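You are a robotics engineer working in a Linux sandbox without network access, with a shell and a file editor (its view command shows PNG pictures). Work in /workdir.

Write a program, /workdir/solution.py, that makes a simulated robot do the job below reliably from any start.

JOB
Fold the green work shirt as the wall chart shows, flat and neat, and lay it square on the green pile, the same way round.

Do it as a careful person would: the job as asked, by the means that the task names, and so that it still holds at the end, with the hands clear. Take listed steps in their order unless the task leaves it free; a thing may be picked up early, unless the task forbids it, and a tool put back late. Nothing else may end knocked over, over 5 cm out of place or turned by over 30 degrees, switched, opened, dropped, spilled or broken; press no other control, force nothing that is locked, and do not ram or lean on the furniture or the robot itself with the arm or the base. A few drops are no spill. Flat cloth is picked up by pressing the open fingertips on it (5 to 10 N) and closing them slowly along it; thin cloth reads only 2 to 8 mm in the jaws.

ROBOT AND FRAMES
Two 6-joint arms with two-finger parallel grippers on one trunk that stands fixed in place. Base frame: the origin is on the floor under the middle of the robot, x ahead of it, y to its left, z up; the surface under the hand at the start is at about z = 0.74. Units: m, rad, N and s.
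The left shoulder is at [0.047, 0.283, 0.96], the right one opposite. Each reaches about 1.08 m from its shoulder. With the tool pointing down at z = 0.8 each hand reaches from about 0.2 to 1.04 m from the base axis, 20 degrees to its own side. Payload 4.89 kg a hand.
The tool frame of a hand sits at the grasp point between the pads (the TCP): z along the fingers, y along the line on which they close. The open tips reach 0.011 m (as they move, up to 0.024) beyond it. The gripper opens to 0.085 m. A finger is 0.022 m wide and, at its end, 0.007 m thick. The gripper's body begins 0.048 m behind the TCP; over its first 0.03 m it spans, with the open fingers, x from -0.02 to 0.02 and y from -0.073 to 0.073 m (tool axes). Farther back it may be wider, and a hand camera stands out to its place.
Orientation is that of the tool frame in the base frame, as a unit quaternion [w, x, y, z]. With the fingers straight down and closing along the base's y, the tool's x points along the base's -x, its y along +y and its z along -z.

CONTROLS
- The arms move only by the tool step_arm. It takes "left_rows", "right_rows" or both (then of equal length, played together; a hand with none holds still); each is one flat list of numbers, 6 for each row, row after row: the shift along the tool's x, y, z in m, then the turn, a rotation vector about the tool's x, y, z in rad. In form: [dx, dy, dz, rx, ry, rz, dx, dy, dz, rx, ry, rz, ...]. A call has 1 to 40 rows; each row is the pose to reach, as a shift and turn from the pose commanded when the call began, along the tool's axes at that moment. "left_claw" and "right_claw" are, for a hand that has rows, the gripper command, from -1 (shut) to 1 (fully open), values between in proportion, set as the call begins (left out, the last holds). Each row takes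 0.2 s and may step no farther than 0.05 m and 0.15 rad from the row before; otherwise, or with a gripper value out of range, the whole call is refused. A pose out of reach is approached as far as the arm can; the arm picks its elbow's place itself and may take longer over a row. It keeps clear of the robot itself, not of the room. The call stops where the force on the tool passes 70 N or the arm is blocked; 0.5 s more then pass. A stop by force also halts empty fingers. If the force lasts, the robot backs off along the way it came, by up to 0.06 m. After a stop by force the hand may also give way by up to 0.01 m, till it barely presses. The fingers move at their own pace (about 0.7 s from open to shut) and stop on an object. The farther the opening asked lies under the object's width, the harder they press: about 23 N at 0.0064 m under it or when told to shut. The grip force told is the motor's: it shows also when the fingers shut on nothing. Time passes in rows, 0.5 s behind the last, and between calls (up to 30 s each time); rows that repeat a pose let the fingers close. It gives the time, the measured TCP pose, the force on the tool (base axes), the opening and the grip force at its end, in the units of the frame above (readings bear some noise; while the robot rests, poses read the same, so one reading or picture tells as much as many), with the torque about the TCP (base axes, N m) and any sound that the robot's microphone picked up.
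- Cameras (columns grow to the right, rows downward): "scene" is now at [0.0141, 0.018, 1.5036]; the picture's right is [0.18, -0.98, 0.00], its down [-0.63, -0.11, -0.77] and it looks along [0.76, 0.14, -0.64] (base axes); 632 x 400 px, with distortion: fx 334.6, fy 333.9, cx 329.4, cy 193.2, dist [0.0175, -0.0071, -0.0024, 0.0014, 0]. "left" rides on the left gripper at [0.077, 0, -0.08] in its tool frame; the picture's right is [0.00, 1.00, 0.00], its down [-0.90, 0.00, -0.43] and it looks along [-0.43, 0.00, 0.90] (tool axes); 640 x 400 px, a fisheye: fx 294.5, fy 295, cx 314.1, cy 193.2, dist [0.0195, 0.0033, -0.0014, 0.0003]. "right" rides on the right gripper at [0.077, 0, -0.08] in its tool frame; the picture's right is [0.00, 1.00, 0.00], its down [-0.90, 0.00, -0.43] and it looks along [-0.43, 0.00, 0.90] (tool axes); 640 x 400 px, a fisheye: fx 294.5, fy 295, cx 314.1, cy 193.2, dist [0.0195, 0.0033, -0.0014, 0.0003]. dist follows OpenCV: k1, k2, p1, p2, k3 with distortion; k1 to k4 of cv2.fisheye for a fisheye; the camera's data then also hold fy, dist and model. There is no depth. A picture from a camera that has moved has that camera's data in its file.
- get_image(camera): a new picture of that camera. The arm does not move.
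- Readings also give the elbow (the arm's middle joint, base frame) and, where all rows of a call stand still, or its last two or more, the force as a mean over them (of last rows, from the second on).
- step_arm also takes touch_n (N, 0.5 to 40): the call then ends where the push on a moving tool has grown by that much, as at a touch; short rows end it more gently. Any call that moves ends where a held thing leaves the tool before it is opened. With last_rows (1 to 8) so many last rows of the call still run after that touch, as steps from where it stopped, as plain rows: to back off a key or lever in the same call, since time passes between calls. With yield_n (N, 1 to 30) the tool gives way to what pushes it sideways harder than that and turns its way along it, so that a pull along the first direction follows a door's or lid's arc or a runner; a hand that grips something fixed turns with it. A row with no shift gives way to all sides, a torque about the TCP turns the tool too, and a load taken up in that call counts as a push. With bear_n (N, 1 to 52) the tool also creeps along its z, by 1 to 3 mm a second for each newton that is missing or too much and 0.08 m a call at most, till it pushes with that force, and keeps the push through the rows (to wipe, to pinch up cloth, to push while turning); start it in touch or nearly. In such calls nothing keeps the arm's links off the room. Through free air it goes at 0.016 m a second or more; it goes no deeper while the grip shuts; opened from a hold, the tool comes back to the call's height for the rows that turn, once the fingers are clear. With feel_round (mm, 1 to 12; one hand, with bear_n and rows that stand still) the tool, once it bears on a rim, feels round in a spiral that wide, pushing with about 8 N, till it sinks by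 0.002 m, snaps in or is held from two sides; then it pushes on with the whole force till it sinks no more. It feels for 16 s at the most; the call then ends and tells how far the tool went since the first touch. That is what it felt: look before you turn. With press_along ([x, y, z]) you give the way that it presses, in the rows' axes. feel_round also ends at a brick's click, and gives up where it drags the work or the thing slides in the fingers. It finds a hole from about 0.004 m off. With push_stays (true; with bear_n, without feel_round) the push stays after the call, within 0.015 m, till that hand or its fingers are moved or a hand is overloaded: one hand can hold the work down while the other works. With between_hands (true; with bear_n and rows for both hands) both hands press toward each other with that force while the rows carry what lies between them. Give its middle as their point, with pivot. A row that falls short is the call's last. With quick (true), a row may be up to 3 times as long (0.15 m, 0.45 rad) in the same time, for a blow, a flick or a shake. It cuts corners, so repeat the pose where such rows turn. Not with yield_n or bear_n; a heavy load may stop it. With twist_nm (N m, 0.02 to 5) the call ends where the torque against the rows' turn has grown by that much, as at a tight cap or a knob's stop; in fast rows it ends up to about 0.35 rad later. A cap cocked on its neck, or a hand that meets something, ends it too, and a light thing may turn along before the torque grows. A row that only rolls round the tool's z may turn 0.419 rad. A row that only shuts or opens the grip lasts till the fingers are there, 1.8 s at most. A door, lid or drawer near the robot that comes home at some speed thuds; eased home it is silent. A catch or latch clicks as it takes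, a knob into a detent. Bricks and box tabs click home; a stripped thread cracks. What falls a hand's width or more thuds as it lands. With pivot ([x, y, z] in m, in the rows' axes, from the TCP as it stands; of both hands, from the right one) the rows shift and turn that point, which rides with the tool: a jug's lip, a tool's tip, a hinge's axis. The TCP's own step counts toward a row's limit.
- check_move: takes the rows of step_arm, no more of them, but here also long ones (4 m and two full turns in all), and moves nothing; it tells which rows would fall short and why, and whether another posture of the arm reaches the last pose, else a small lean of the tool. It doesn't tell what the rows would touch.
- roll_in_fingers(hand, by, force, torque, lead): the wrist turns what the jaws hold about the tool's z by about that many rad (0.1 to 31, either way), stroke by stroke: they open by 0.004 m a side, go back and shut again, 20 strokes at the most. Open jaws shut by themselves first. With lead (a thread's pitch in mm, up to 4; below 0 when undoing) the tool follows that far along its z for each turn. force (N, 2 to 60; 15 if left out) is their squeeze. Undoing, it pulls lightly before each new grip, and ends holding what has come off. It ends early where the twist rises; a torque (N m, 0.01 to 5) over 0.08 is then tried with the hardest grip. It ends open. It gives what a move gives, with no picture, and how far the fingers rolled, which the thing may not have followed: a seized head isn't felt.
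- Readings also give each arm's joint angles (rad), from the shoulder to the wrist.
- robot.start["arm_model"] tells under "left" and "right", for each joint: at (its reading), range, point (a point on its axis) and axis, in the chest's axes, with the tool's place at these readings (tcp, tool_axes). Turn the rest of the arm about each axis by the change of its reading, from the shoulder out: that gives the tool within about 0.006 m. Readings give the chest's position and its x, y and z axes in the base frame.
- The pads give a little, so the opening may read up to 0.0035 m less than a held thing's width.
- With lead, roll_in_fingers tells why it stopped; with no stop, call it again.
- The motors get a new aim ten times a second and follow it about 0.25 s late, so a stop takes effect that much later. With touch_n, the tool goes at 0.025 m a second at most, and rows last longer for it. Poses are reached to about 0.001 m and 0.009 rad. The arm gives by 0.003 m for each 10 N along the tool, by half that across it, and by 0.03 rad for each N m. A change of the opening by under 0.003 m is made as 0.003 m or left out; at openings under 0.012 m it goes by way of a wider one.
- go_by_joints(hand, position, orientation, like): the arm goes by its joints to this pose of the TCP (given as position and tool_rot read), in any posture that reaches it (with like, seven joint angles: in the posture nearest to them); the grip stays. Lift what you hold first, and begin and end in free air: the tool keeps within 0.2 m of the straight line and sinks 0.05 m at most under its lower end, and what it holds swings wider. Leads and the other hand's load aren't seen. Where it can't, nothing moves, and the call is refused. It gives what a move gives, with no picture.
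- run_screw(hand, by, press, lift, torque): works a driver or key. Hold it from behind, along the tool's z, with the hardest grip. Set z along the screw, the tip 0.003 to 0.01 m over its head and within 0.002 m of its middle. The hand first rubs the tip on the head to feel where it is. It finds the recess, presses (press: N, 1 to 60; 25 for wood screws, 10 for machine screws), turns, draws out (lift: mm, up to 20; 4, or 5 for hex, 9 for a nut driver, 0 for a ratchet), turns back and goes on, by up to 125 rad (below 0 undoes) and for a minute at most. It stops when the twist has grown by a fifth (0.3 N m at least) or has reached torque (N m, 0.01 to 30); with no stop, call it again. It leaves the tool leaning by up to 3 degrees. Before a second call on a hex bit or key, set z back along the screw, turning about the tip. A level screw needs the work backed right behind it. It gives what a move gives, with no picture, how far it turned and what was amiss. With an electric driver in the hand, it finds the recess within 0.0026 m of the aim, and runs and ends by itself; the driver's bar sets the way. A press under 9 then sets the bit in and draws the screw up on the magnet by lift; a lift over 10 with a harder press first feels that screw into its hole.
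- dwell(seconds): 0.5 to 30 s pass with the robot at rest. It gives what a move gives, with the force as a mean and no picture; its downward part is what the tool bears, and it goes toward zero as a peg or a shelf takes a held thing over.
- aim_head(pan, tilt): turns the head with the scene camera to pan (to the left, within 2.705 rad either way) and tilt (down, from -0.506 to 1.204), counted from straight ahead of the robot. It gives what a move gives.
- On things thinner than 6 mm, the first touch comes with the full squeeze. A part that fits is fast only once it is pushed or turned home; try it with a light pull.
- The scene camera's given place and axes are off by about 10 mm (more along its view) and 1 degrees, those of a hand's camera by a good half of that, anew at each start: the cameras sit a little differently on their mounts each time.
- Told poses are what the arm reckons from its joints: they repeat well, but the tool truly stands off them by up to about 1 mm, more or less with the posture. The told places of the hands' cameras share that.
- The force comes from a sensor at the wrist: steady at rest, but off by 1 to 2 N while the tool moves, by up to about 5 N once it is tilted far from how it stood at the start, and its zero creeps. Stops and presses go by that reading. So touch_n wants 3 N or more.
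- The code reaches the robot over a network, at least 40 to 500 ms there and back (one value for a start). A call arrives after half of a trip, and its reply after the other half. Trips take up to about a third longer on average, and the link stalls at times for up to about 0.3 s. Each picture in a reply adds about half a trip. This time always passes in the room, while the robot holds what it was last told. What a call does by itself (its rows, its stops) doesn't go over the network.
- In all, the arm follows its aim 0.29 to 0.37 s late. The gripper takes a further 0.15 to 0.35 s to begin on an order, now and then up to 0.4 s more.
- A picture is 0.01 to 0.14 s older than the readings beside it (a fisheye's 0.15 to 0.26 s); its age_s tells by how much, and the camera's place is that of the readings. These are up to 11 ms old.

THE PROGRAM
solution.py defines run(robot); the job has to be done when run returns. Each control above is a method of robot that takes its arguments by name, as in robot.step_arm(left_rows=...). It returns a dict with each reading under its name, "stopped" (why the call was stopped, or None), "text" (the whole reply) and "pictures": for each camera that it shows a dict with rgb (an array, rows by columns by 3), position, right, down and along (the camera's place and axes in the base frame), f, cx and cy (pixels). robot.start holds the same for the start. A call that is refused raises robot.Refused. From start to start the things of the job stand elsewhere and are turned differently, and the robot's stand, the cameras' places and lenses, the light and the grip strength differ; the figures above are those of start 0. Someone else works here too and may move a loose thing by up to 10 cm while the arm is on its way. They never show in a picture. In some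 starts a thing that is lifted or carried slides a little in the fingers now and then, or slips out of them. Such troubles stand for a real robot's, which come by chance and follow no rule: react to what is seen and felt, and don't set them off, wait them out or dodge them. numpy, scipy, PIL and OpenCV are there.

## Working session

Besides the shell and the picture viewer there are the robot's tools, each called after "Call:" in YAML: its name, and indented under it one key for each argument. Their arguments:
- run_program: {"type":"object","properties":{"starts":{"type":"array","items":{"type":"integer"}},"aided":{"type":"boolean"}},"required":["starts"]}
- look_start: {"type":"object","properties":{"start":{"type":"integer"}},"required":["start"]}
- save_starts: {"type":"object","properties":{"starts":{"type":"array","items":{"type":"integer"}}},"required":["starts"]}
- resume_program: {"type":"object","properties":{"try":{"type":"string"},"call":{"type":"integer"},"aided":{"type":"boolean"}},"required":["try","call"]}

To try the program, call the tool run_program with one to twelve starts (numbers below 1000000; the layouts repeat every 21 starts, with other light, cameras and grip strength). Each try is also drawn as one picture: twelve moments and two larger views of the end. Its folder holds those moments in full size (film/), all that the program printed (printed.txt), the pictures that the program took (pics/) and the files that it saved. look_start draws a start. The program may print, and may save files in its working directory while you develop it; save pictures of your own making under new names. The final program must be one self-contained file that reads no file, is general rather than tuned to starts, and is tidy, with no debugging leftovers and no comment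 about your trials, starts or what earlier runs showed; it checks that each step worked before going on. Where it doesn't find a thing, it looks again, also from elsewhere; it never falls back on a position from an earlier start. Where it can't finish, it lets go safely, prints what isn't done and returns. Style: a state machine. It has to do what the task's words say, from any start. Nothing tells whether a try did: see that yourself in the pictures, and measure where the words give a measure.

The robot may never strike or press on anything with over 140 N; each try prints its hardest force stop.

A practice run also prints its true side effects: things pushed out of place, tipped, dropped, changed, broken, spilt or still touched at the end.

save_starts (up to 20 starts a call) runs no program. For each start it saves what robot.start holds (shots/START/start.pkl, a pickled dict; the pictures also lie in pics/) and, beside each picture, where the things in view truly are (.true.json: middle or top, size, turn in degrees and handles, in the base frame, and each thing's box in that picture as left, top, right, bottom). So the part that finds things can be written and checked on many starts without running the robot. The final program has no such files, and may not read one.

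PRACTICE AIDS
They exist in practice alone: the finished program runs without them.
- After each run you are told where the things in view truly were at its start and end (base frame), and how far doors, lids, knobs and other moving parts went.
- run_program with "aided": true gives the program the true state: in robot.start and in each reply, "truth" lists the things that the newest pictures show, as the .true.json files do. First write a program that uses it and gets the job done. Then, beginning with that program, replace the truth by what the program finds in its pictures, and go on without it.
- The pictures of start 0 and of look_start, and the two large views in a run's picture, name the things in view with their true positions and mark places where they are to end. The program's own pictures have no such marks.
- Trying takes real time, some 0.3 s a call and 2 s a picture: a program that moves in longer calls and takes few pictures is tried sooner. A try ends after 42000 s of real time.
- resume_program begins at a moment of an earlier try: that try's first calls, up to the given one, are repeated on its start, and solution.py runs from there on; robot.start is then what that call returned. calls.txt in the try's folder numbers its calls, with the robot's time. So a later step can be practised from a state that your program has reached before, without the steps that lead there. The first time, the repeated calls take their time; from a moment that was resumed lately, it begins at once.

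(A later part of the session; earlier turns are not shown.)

View /workdir/pics/m0.png

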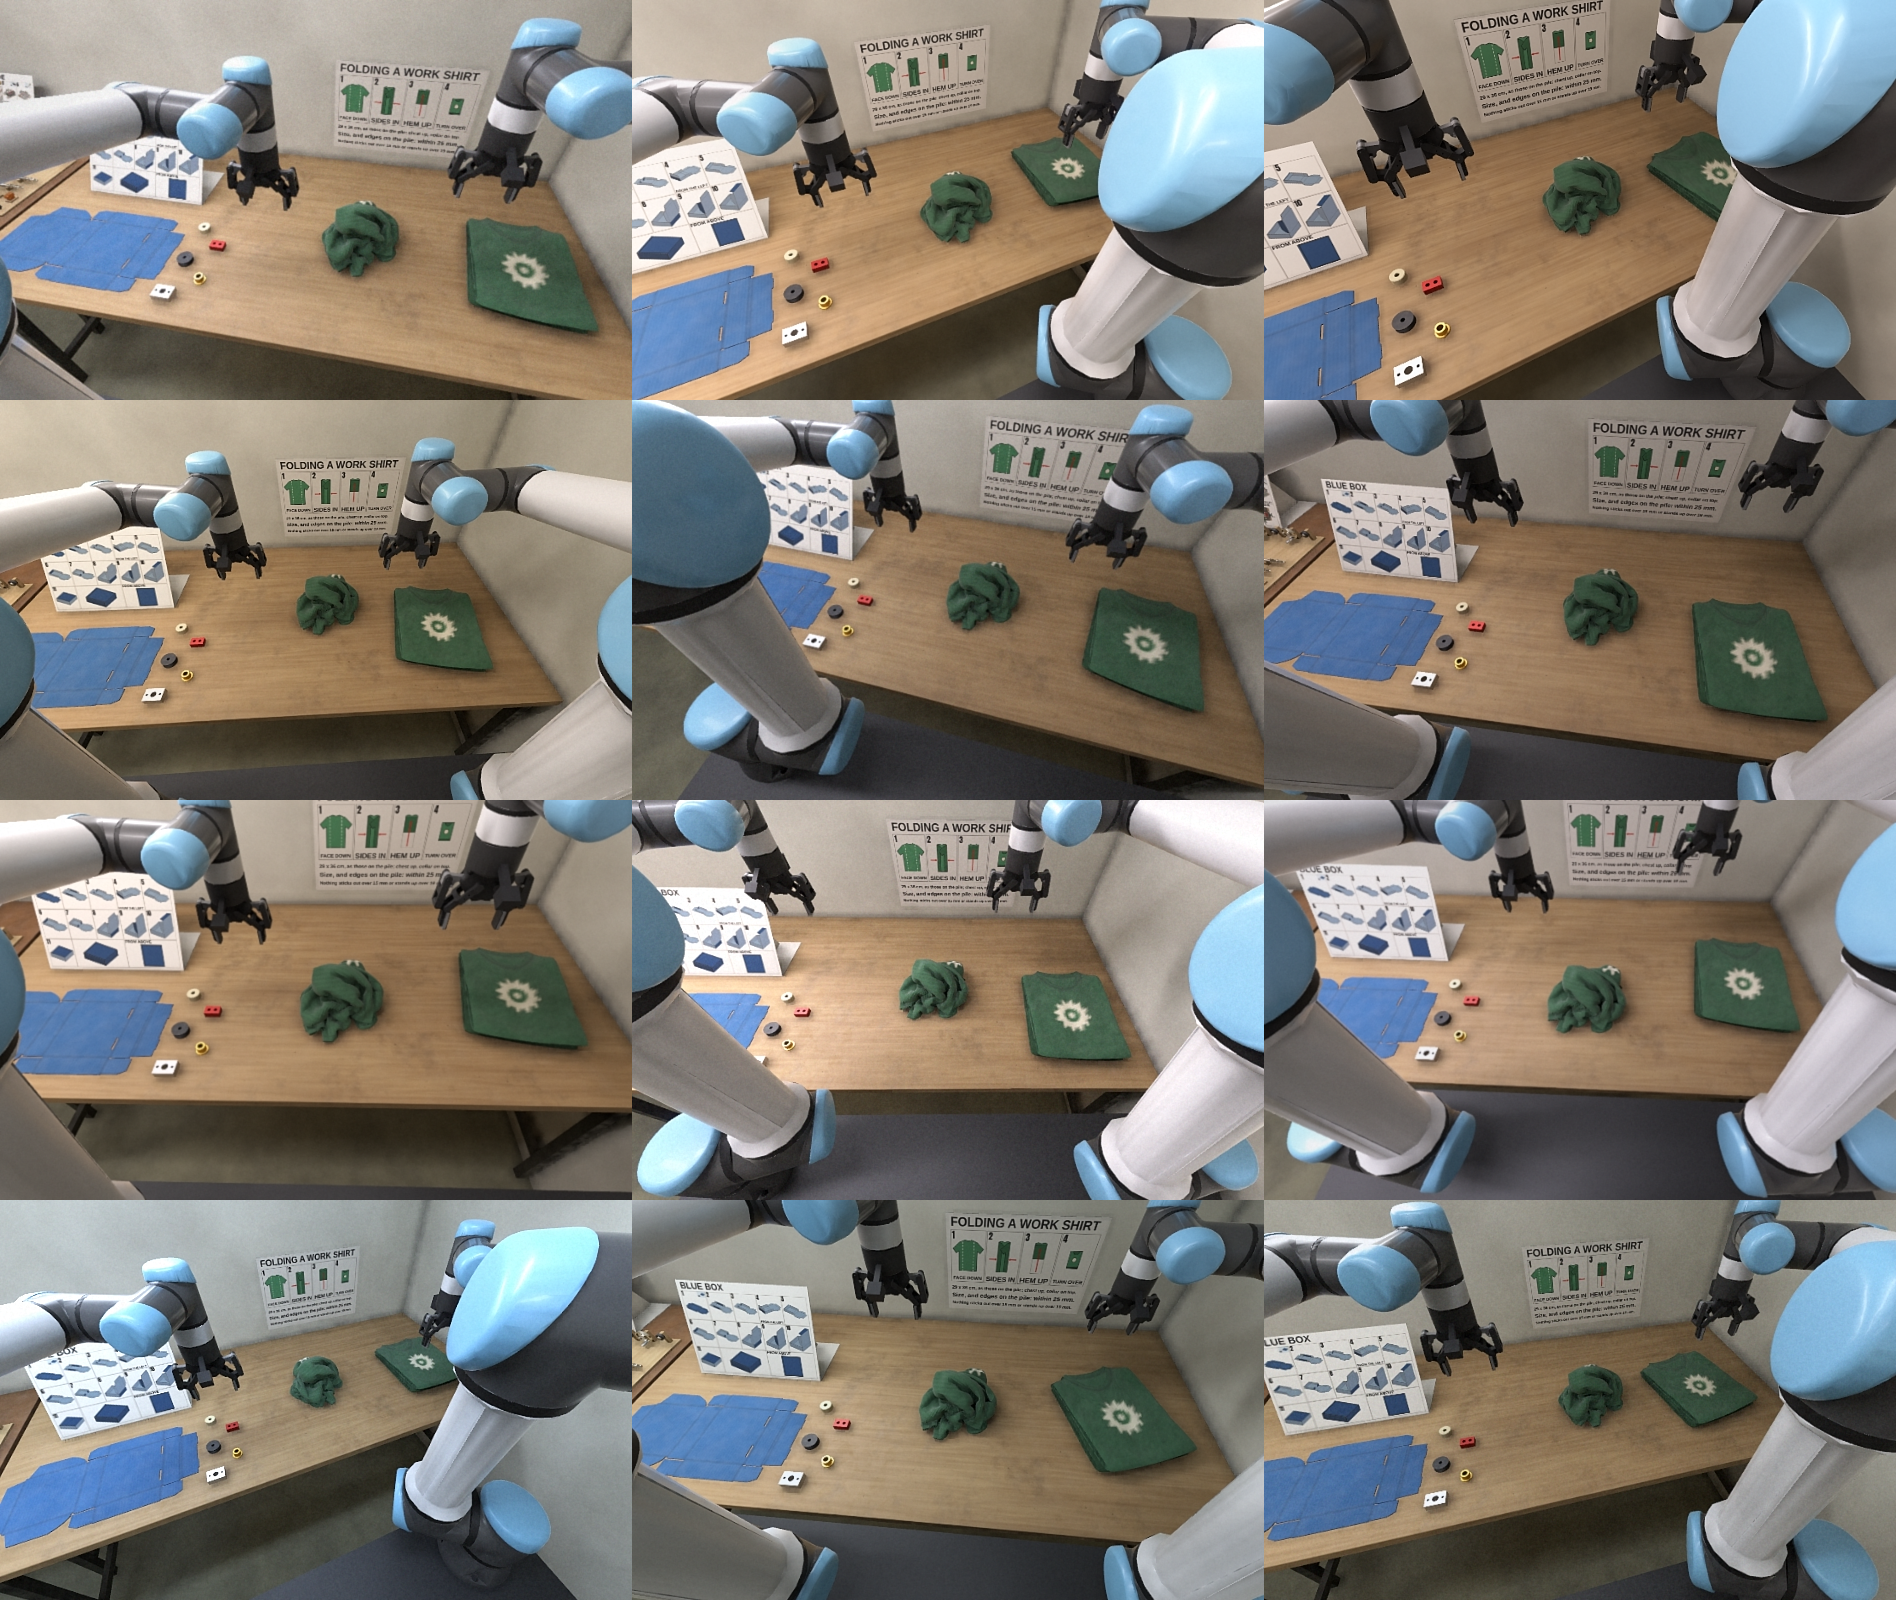

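View /workdir/pics/m1.png

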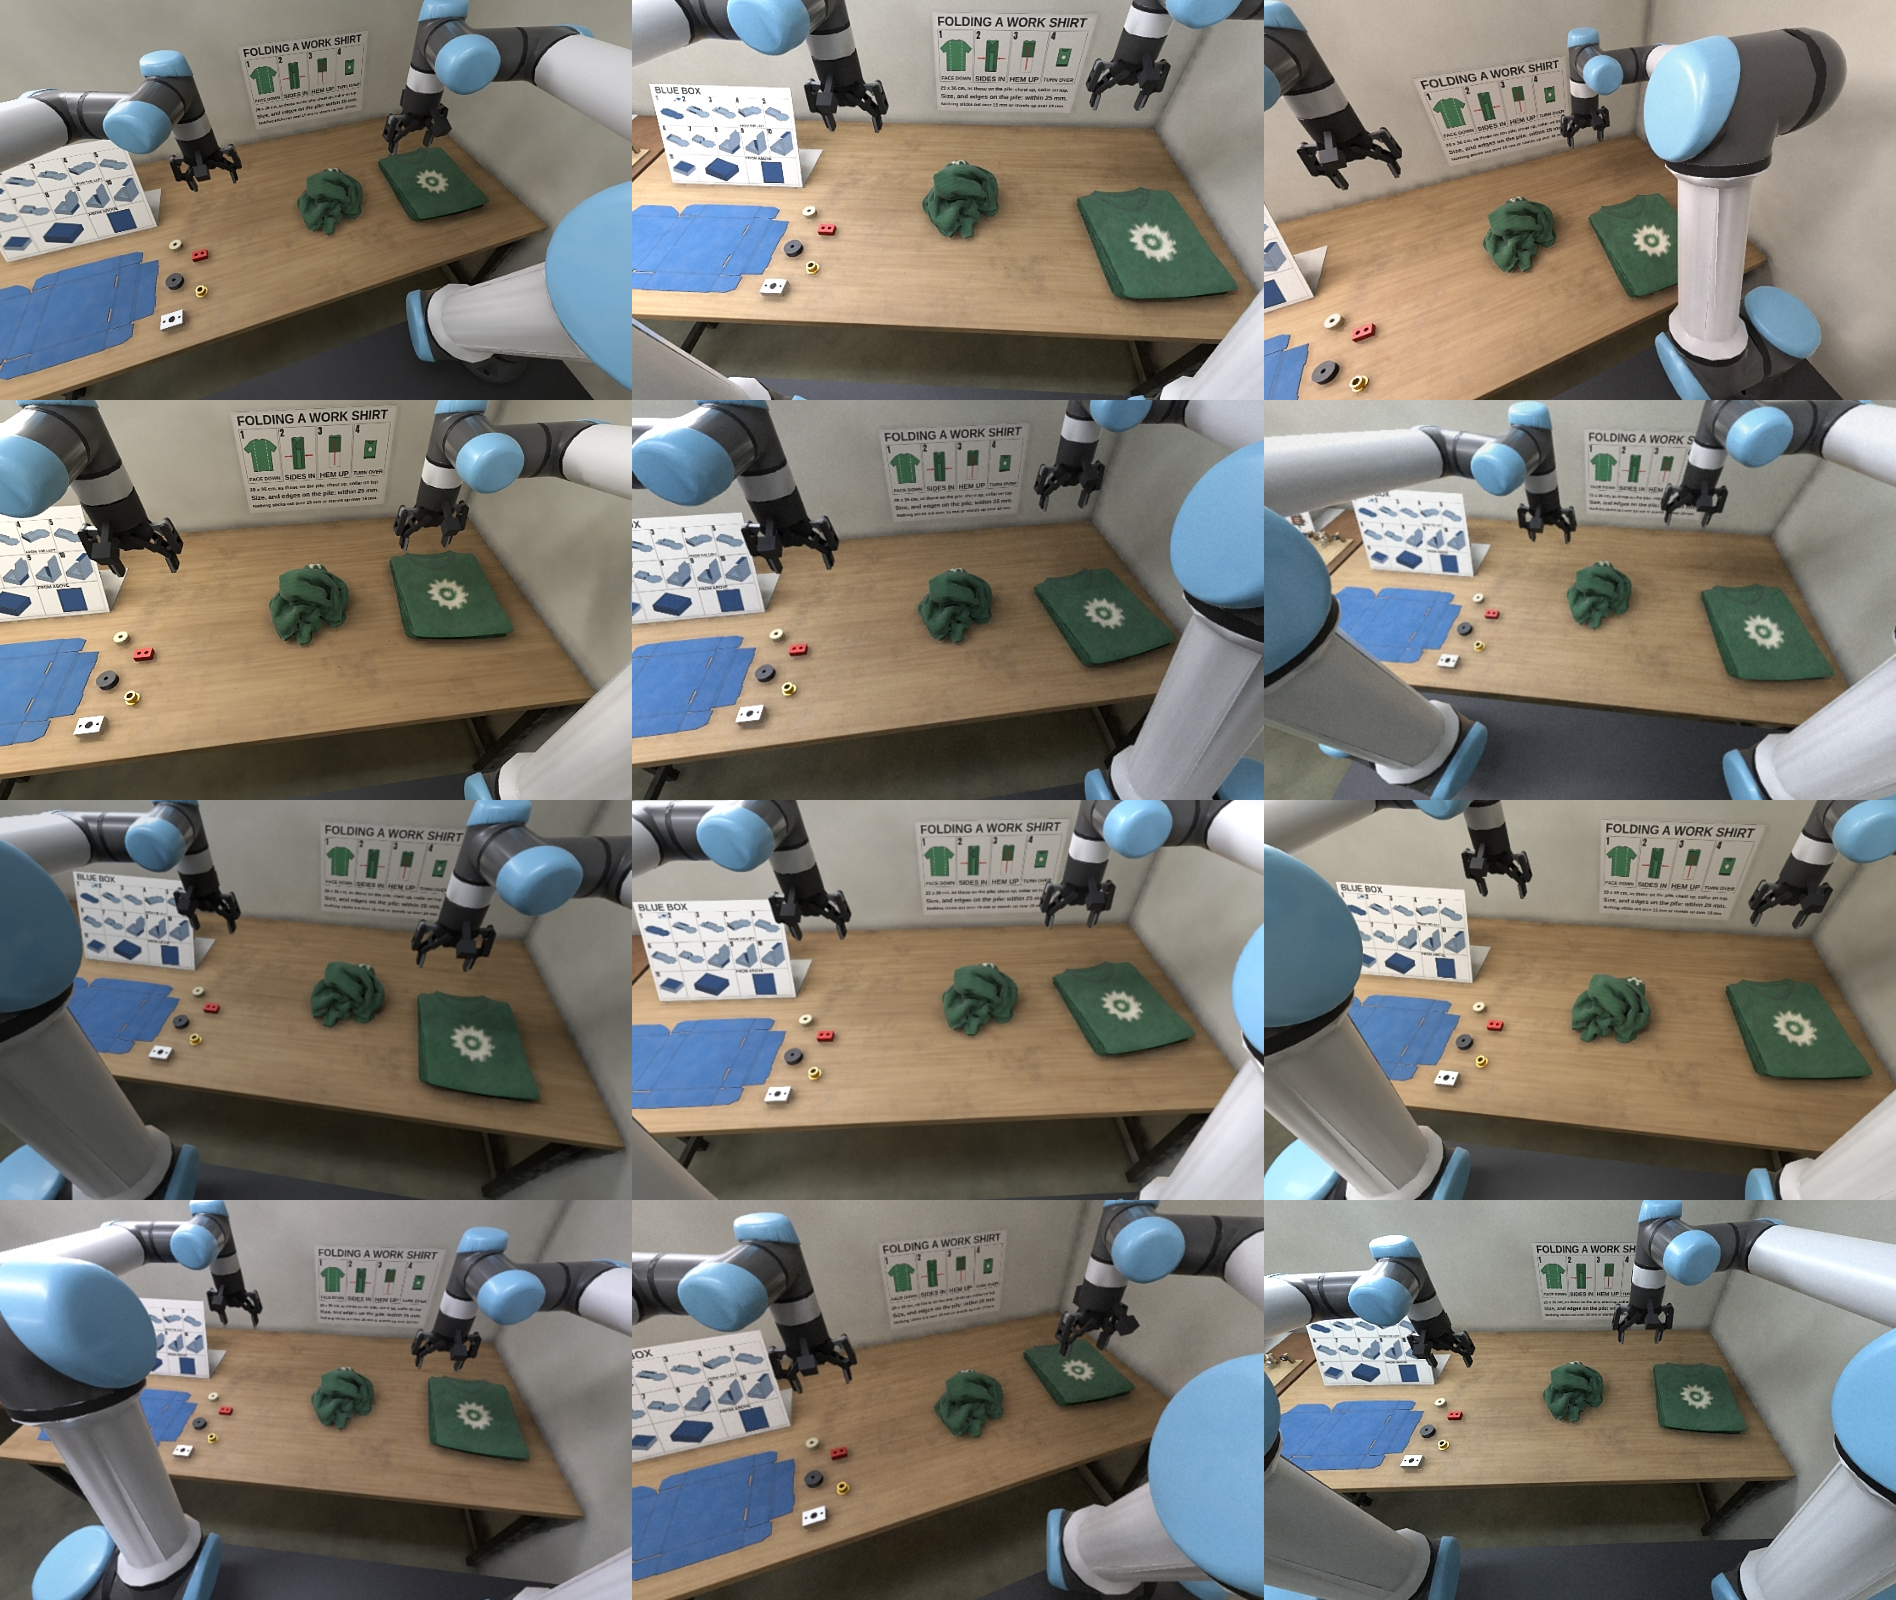

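```bash
mkdir -p /workdir/dev; cd /workdir/dev; cat > base0.py <<'EOF'
import time, pickle, json
import numpy as np, cv2
from scipy.spatial.transform import Rotation as Rot, Slerp

DOWN = np.diag([-1., 1., -1.])
HANDS = ('left', 'right')

def rotv(v): return Rot.from_rotvec(v).as_matrix()
def down(yaw=0.): return rotv([0, 0, yaw]) @ DOWN
def unit(v): v = np.asarray(v, float); return v / (np.linalg.norm(v) + 1e-12)

class Bot:
    def __init__(s, robot):
        s.r = robot; s.last = robot.start; s.n = 0; s.t0 = time.time()
    def pose(s, h):
        q = s.last[h + '_tool_rot']
        return np.array(s.last[h + '_position'], float), Rot.from_quat([q[1], q[2], q[3], q[0]]).as_matrix()
    def log(s, tag=''):
        r = s.last
        print(tag, 't=%.1f' % r['time'], 'wall=%.0f' % (time.time() - s.t0), r.get('stopped'), *[f"\n   {h} {r[h+'_position']} F{r[h+'_wrist_force']} w{r[h+'_gripper_width']} ff{r[h+'_finger_force']}" for h in HANDS], flush=True)
        if r.get('truth'):
            for t in (r['truth']['things'] if isinstance(r['truth'], dict) else r['truth']):
                if 'work shirt' in t['name']: print('   ', t)
    def path(s, paths, claws={}, step=0.04, turn=0.12, hold=0, **kw):
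        """paths: hand -> list of (p, R) waypoints"""
        cur = {h: s.pose(h) for h in paths}
        seq = {h: [] for h in paths}
        prev = dict(cur)
        for i in range(len(next(iter(paths.values())))):
            n = 1
            for h in paths:
                p, R = paths[h][i]
                n = max(n, int(np.ceil(np.linalg.norm(p - prev[h][0]) / step)), int(np.ceil(Rot.from_matrix(prev[h][1].T @ R).magnitude() / turn)))
            for h in paths:
                p, R = paths[h][i]; p = np.array(p, float); p0, R0 = prev[h]
                rv = Rot.from_matrix(R0.T @ R).as_rotvec()
                for k in range(1, n + 1): seq[h].append((p0 + (p - p0) * k / n, R0 @ rotv(rv * k / n)))
                prev[h] = (p, R)
        for h in paths: seq[h] += [seq[h][-1]] * hold
        N = len(next(iter(seq.values())))
        for a in range(0, N, 40):
            args = dict(kw)
            for h in paths:
                p0, R0 = cur[h]; rows = []
                for p, R in seq[h][a:a + 40]:
                    rows += list(R0.T @ (p - p0)) + list(Rot.from_matrix(R0.T @ R).as_rotvec())
                args[h + '_rows'] = [float(x) for x in rows]
                if h in claws: args[h + '_claw'] = claws[h]
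                cur[h] = seq[h][min(a + 39, N - 1)]
            s.last = s.r.step_arm(**args)
            if s.last['stopped']: break
        return s.last
    def go(s, h, p, R=None, claw=None, **kw):
        return s.path({h: [(np.array(p, float), s.pose(h)[1] if R is None else R)]}, {} if claw is None else {h: claw}, **kw)
    def claw(s, h, c, n=4, **kw):
        s.last = s.r.step_arm(**{h + '_rows': [0.] * 6 * n, h + '_claw': c}, **kw); return s.last
    def pic(s, c):
        r = s.r.get_image(camera=c); s.last = {**s.last, **r}; return r['pictures'][c]
EOF
cat > e1.py <<'EOF'
def run(robot):
    b = Bot(robot)
    print(robot.start.get('truth'))
    b.log('start')
    r = b.go('right', [0.72, -0.17, 1.0], rotv([0, -1.1, 0]) @ DOWN)
    print(r.keys(), r['text'], r['pictures'].keys())
    b.log('chart')
    b.pic('right'); b.log('pic')
    b.path({'right': [(np.array([0.55, -0.45, 1.2]), DOWN)], 'left': [(np.array([0.7, 0.034, 1.05]), DOWN)]})
    b.log('over')
    b.pic('left'); b.pic('right')
    b.go('left', [0.7, 0.034, 0.83]); b.log('down')
    b.claw('left', -1, 6); b.log('shut')
    b.pic('left')
    b.go('left', [0.7, 0.034, 1.5]); b.log('up')
    b.last = robot.aim_head(pan=0., tilt=0.5)
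    b.log('head')
    b.pic('scene')
    b.last = robot.dwell(seconds=2); b.log('dwell')
    b.pic('scene'); b.log('pic')
EOF
cat base0.py e1.py > ../solution.py
```

```text
(no output)
```

Call:
run_program:
  starts: [0]
  aided: true

```text
start 0: the program ran to its end; ended at 26 s after 13 calls; force stops 0; side effects: work tee is still touched; picture: runs/003_start0/film.png
truly, at the start (base frame, m): green work shirt middle [0.707, 0.034, 0.781], its own corners (two of the hem, then the upper outer ends) [[0.564, 0.043, 0.742], [0.702, 0.052, 0.741], [0.642, -0.062, 0.743], [0.62, 0.093, 0.741]], the middle of its top edge [0.844, 0.06, 0.749], 13% lying open; brass bushing middle [0.48, 0.455, 0.75], turned -90.0 degrees; red clamp middle [0.6, 0.455, 0.749], turned -90.0 degrees; black pulley middle [0.535, 0.525, 0.749], turned -90.0 degrees; bracket middle [0.42, 0.525, 0.749], turned -90.0 degrees; nylon wheel middle [0.66, 0.525, 0.75], turned -90.0 degrees; folded green shirt middle [0.68, -0.424, 0.769], turned -95.0 degrees
truly, at the end (base frame, m): green work shirt middle [0.703, 0.032, 1.033], its own corners (two of the hem, then the upper outer ends) [[0.678, -0.029, 0.947], [0.736, 0.039, 1.059], [0.731, 0.002, 0.883], [0.643, -0.019, 0.825]], the middle of its top edge [0.698, 0.094, 0.802], 8% lying open; folded green shirt middle [0.68, -0.424, 0.769], turned -95.0 degrees
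35, 0.8306] F[0.5, 0.5, 0.9] w0.01 ff23.1 
   right [0.5507, -0.4511, 1.1997] F[-0.5, -0.1, 0.2] w0.0852 ff0.1
    {'name': 'green work shirt', 'centre': [0.708, 0.036, 0.776], 'corners': [[0.561, 0.04, 0.752], [0.723, -0.077, 0.773], [0.845, 0.067, 0.742], [0.695, 0.154, 0.751]], 'top_z': 0.851, 'own_corners': [[0.564, 0.043, 0.742], [0.701, 0.054, 0.741], [0.643, -0.061, 0.745], [0.62, 0.093, 0.741]], 'lies_open': 0.13, 'neck': [0.846, 0.06, 0.749]}
up t=19.3 wall=294 None 
   left [0.6998, 0.0339, 1.2333] F[-0.2, 0.4, -1.4] w0.0096 ff22.5 
   right [0.5507, -0.4511, 1.1997] F[-0.1, -0.1, -0.3] w0.0852 ff0.1
    {'name': 'green work shirt', 'centre': [0.703, 0.033, 1.033], 'corners': [[0.605, 0.097, 0.837], [0.648, -0.063, 0.965], [0.801, -0.01, 0.886], [0.78, 0.087, 0.818]], 'top_z': 1.254, 'own_corners': [[0.671, -0.025, 0.947], [0.737, 0.037, 1.059], [0.733, -0.005, 0.884], [0.634, -0.012, 0.825]], 'lies_open': 0.08, 'neck': [0.697, 0.091, 0.802]}
head t=20.9 wall=334 None 
   left [0.6999, 0.0338, 1.2334] F[-0.3, 0.3, -1.3] w0.0096 ff22.4 
   right [0.5507, -0.4511, 1.1997] F[0.0, -0.3, -0.4] w0.0852 ff0.0
    {'name': 'green work shirt', 'centre': [0.703, 0.032, 1.033], 'corners': [[0.587, 0.075, 0.837], [0.665, -0.067, 0.963], [0.802, -0.001, 0.884], [0.782, 0.092, 0.819]], 'top_z': 1.254, 'own_corners': [[0.68, -0.03, 0.948], [0.736, 0.039, 1.059], [0.733, 0.003, 0.883], [0.647, -0.02, 0.825]], 'lies_open': 0.08, 'neck': [0.699, 0.094, 0.802]}
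dwell t=24.7 wall=454 None 
   left [0.6999, 0.0338, 1.2334] F[-0.2, 0.6, -1.7] w0.0096 ff21.8 
   right [0.5507, -0.4511, 1.1997] F[-0.1, -0.1, -0.4] w0.0852 ff0.1
    {'name': 'green work shirt', 'centre': [0.703, 0.032, 1.033], 'corners': [[0.587, 0.078, 0.838], [0.663, -0.066, 0.963], [0.8, -0.002, 0.884], [0.781, 0.091, 0.819]], 'top_z': 1.254, 'own_corners': [[0.678, -0.029, 0.947], [0.736, 0.039, 1.059], [0.731, 0.002, 0.883], [0.643, -0.019, 0.825]], 'lies_open': 0.08, 'neck': [0.698, 0.094, 0.802]}
pic t=24.7 wall=473 None 
   left [0.6999, 0.0338, 1.2334] F[-0.2, 0.6, -1.7] w0.0096 ff21.8 
   right [0.5507, -0.4511, 1.1997] F[-0.1, -0.1, -0.4] w0.0852 ff0.1
    {'name': 'green work shirt', 'centre': [0.702, 0.032, 1.033], 'corners': [[0.587, 0.078, 0.838], [0.663, -0.066, 0.963], [0.8, -0.002, 0.884], [0.78, 0.091, 0.819]], 'top_z': 1.254, 'own_corners': [[0.678, -0.029, 0.947], [0.736, 0.039, 1.059], [0.731, 0.002, 0.883], [0.643, -0.018, 0.825]], 'lies_open': 0.08, 'neck': [0.698, 0.094, 0.802]}
```

```bash
cd /workdir; ls -R runs; cat runs/003_start0/calls.txt; head -c 5000 runs/003_start0/printed.txt
```

```text
runs:
003_start0

runs/003_start0:
calls.txt
film
film.png
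pics
printed.txt
solution.py

runs/003_start0/film:
00_0s.png
01_7s.png
02_7s.png
03_15s.png
04_15s.png
05_21s.png
06_21s.png
07_21s.png
08_21s.png
09_25s.png
10_25s.png
11_26s.png

runs/003_start0/pics:
000_left.json
000_left.png
000_right.json
000_right.png
000_scene.json
000_scene.png
002_right.json
002_right.png
005_left.json
005_left.png
006_right.json
006_right.png
010_left.json
010_left.png
014_scene.json
014_scene.png
016_scene.json
016_scene.png
1 3.0 s step_arm
2 3.4 s get_image
3 7.0 s step_arm
4 7.5 s get_image
5 8.2 s get_image
6 10.8 s step_arm
7 15.2 s step_arm
8 15.7 s get_image
9 19.3 s step_arm
10 20.9 s aim_head
11 21.4 s get_image
12 24.7 s dwell
13 25.2 s get_image
[{'name': 'green work shirt', 'centre': [0.707, 0.034, 0.781], 'corners': [[0.561, 0.04, 0.752], [0.721, -0.079, 0.769], [0.844, 0.068, 0.742], [0.695, 0.154, 0.751]], 'top_z': 0.881, 'own_corners': [[0.564, 0.043, 0.742], [0.702, 0.052, 0.741], [0.642, -0.062, 0.743], [0.62, 0.093, 0.741]], 'lies_open': 0.13, 'neck': [0.844, 0.06, 0.749]}, {'name': 'brass bushing', 'centre': [0.48, 0.455, 0.75], 'size': [0.032, 0.032, 0.02], 'yaw': -90.0, 'tilt': 0, 'foot_top_z': [0.74, 0.76]}, {'name': 'red clamp', 'centre': [0.6, 0.455, 0.749], 'size': [0.042, 0.026, 0.018], 'yaw': -90.0, 'tilt': 0, 'foot_top_z': [0.74, 0.758]}, {'name': 'black pulley', 'centre': [0.535, 0.525, 0.749], 'size': [0.044, 0.044, 0.018], 'yaw': -90.0, 'tilt': 0, 'foot_top_z': [0.74, 0.758]}, {'name': 'bracket', 'centre': [0.42, 0.525, 0.749], 'size': [0.052, 0.036, 0.019], 'yaw': -90.0, 'tilt': 0, 'foot_top_z': [0.74, 0.759]}, {'name': 'nylon wheel', 'centre': [0.66, 0.525, 0.75], 'size': [0.036, 0.036, 0.02], 'yaw': -90.0, 'tilt': 0, 'foot_top_z': [0.74, 0.76]}, {'name': 'folded green shirt', 'centre': [0.68, -0.424, 0.769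], 'size': [0.286, 0.372, 0.02], 'yaw': -95.0, 'tilt': 0, 'foot_top_z': [0.76, 0.779]}]
start t=0.0 wall=0 None 
   left [0.5057, 0.2424, 1.04] F[0.0, 0.0, 0.0] w0.0852 ff0.0 
   right [0.5267, -0.1915, 1.1123] F[0.0, 0.0, 0.0] w0.0852 ff0.0
    {'name': 'green work shirt', 'centre': [0.707, 0.034, 0.781], 'corners': [[0.561, 0.04, 0.752], [0.721, -0.079, 0.769], [0.844, 0.068, 0.742], [0.695, 0.154, 0.751]], 'top_z': 0.881, 'own_corners': [[0.564, 0.043, 0.742], [0.702, 0.052, 0.741], [0.642, -0.062, 0.743], [0.62, 0.093, 0.741]], 'lies_open': 0.13, 'neck': [0.844, 0.06, 0.749]}
dict_keys(['stopped', 'text', 'time', 'left_position', 'left_tool_rot', 'left_wrist_force', 'left_ft_torque', 'left_gripper_width', 'left_finger_force', 'left_joint angles', 'left_elbow', 'right_position', 'right_tool_rot', 'right_wrist_force', 'right_ft_torque', 'right_gripper_width', 'right_finger_force', 'right_joint angles', 'right_elbow', "right joints allow a turn about the tool's z of", 'chest position', 'chest axes', 'head pan, tilt', 'truth', 'pictures']) time: 3.0
left_position: [0.5057, 0.2425, 1.04]
left_tool_rot: [0.0, 0.0, 1.0, 0.0]
left_wrist_force: [-0.2, 0.0, 0.1]
left_ft_torque: [0.0, -0.02, 0.01]
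left_gripper_width: 0.0852
left_finger_force: 0.1
left_joint angles: [0.096, -0.042, 0.0, 1.878, 1.836, 1.571, 0.096]
left_elbow: [0.0419, 0.4148, 1.385]
right_position: [0.7196, -0.1697, 0.9997]
right_tool_rot: [0.522, 0.0, 0.853, -0.001]
right_wrist_force: [0.9, 0.2, 0.4]
right_ft_torque: [-0.12, 0.2, -0.17]
right_gripper_width: 0.0852
right_finger_force: 0.0
right_joint angles: [0.248, 0.506, 0.0, 1.977, 3.567, 1.792, 0.113]
right_elbow: [0.2579, -0.3631, 1.3321]
right joints allow a turn about the tool's z of: [2.793, -3.142]
chest position: [0.0002, 0.0001, 0.9602]
chest axes: [[1.0, 0.0, -0.0001], [0.0, 1.0, 0.0], [0.0001, 0.0, 1.0]]
head pan, tilt: [0.178, 0.689] dict_keys([])
chart t=3.0 wall=4 None 
   left [0.5057, 0.2425, 1.04] F[-0.2, 0.0, 0.1] w0.0852 ff0.1 
   right [0.7196, -0.1697, 0.9997] F[0.9, 0.2, 0.4] w0.0852 ff0.0
    {'name': 'green work shirt', 'centre': [0.707, 0.034, 0.781], 'corners': [[0.561, 0.04, 0.752], [0.721, -0.079, 0.769], [0.844, 0.068, 0.742], [0.695, 0.154, 0.751]], 'top_z': 0.881, 'own_corners': [[0.564, 0.043, 0.742], [0.702, 0.052, 0.741], [0.642, -0.062, 0.743], [0.62, 0.093, 0.741]], 'lies_open': 0.13, 'neck': [0.844, 0.06, 0.749]}
pic t=3.0 wall=7 None 
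   left [0.5057, 0.2425, 1.04] F[-0.2, 0.0, 0.1] w0.0852 ff0.1 
   right [0.7196, -0.1697, 0.9997] F[0.9, 0.2, 0.4] w0.0852 ff0.0
    {'name': 'green work shirt', 'centre': [0.707, 0.034, 0.781], 'corners': [[0.561, 0.04, 0.752], [0.721, -0.079, 0.769], [0.844, 0.068, 0.742], [0.695, 0.154, 0.751]], 'top_z': 0.881, 'own_corners': [[0.564, 0.043, 0.742], [0.702, 0.052, 0.741], [0.642, -0.062, 0.743], [0.62, 0.093, 0.741]], 'lies_open': 0.13, 'neck': [0.844, 0.06, 0.749]}
over t=7.0 wall=13 None 
   left [0.6998, 0.0337, 1.0501] F[0.0, 0.4, -0.3] w0.0852 ff0.1 
   right [0.5497, -0.4502, 1.1994] F[-0.1, -0.1, 0.0] w0.0852 ff0.1
    {'name': 'green work shirt', 'centre': [0.707, 0.034, 0.781], 'corners': [[0.561, 0.04, 0.752], [0.721, -0.079, 0.769], [0.844, 0.068, 0.742], [0.695, 0.154, 0.751]], 'top_z': 0.881, 'own_corners': [[0.564, 0.043, 0.742], [0.702, 0.052, 0.741], [0.642, -0.062, 0.743], [0.62, 0.093, 0.741]], 'lies_open': 0.13, 'neck': [0.844, 0.06, 0.749]}
down t=10.8 wall=35 None 
   left [0.701, 0.0333, 0.8301] F[0.1, 0.2, 0.3] w0.0852 ff0.1 
   right [0.5507, -0.4511, 1.1997] F[-0.5, -0.1, 0.2] w0.0852 ff0.0
    {'name': 'green work shirt', 'centre': [0.707, 0.035, 0.777], 'corners': [[0.561, 0.04, 0.752], [0.721, -0.078, 0.77], [0.844, 0.067, 0.742], [0.695, 0.154, 0.751]], 'top_z': 0.848, 'own_corners': [[0.564, 0.043, 0.742], [0.702, 0.052, 0.741], [0.642, -0.062, 0.743], [0.62, 0.093, 0.741]], 'lies_open': 0.13, 'neck': [0.845, 0.
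```

View /workdir/runs/003_start0/film.png

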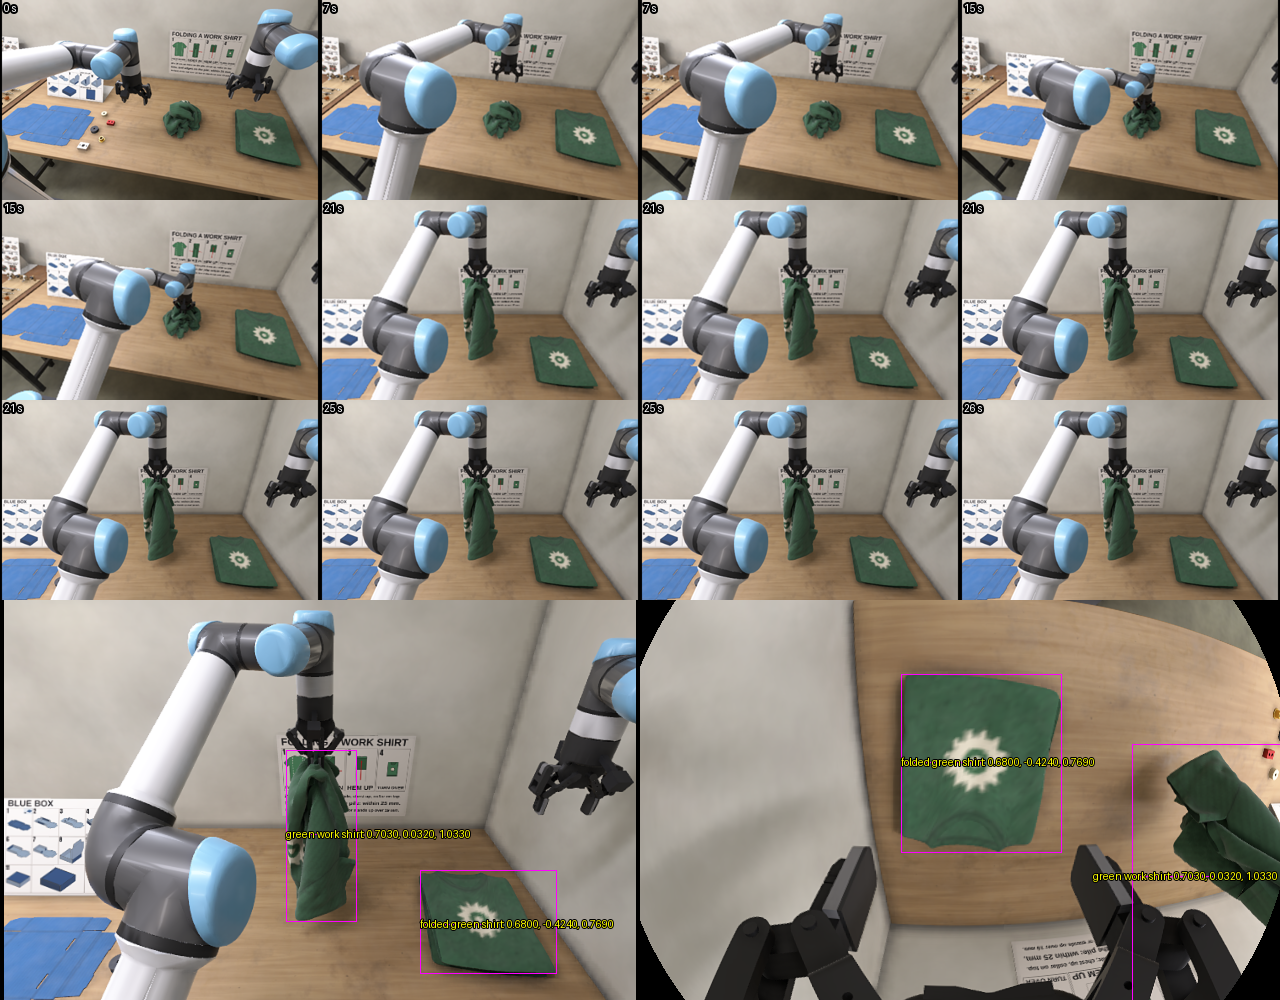

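```bash
cd /workdir; grep -E "^[a-z]+ t=" runs/003_start0/printed.txt; python3 -c "
import cv2,numpy as np
d='runs/003_start0/pics/'
a=cv2.imread(d+'002_right.png')[::-1,::-1]
cv2.imwrite('pics/a.png',cv2.resize(a,None,fx=2.4,fy=2.4,interpolation=cv2.INTER_CUBIC))
ims=[cv2.resize(cv2.imread(d+n),(960,600),interpolation=cv2.INTER_CUBIC) for n in ['005_left.png','006_right.png','010_left.png','016_scene.png']]
cv2.imwrite('pics/b.png',np.vstack([np.hstack(ims[:2]),np.hstack(ims[2:])]))
"; lscpu | grep -E "Model name|Flags|MHz"
```

```text
start t=0.0 wall=0 None 
chart t=3.0 wall=4 None 
pic t=3.0 wall=7 None 
over t=7.0 wall=13 None 
down t=10.8 wall=35 None 
shut t=15.2 wall=159 None 
up t=19.3 wall=294 None 
head t=20.9 wall=334 None 
dwell t=24.7 wall=454 None 
pic t=24.7 wall=473 None bash: lscpu: command not found
```

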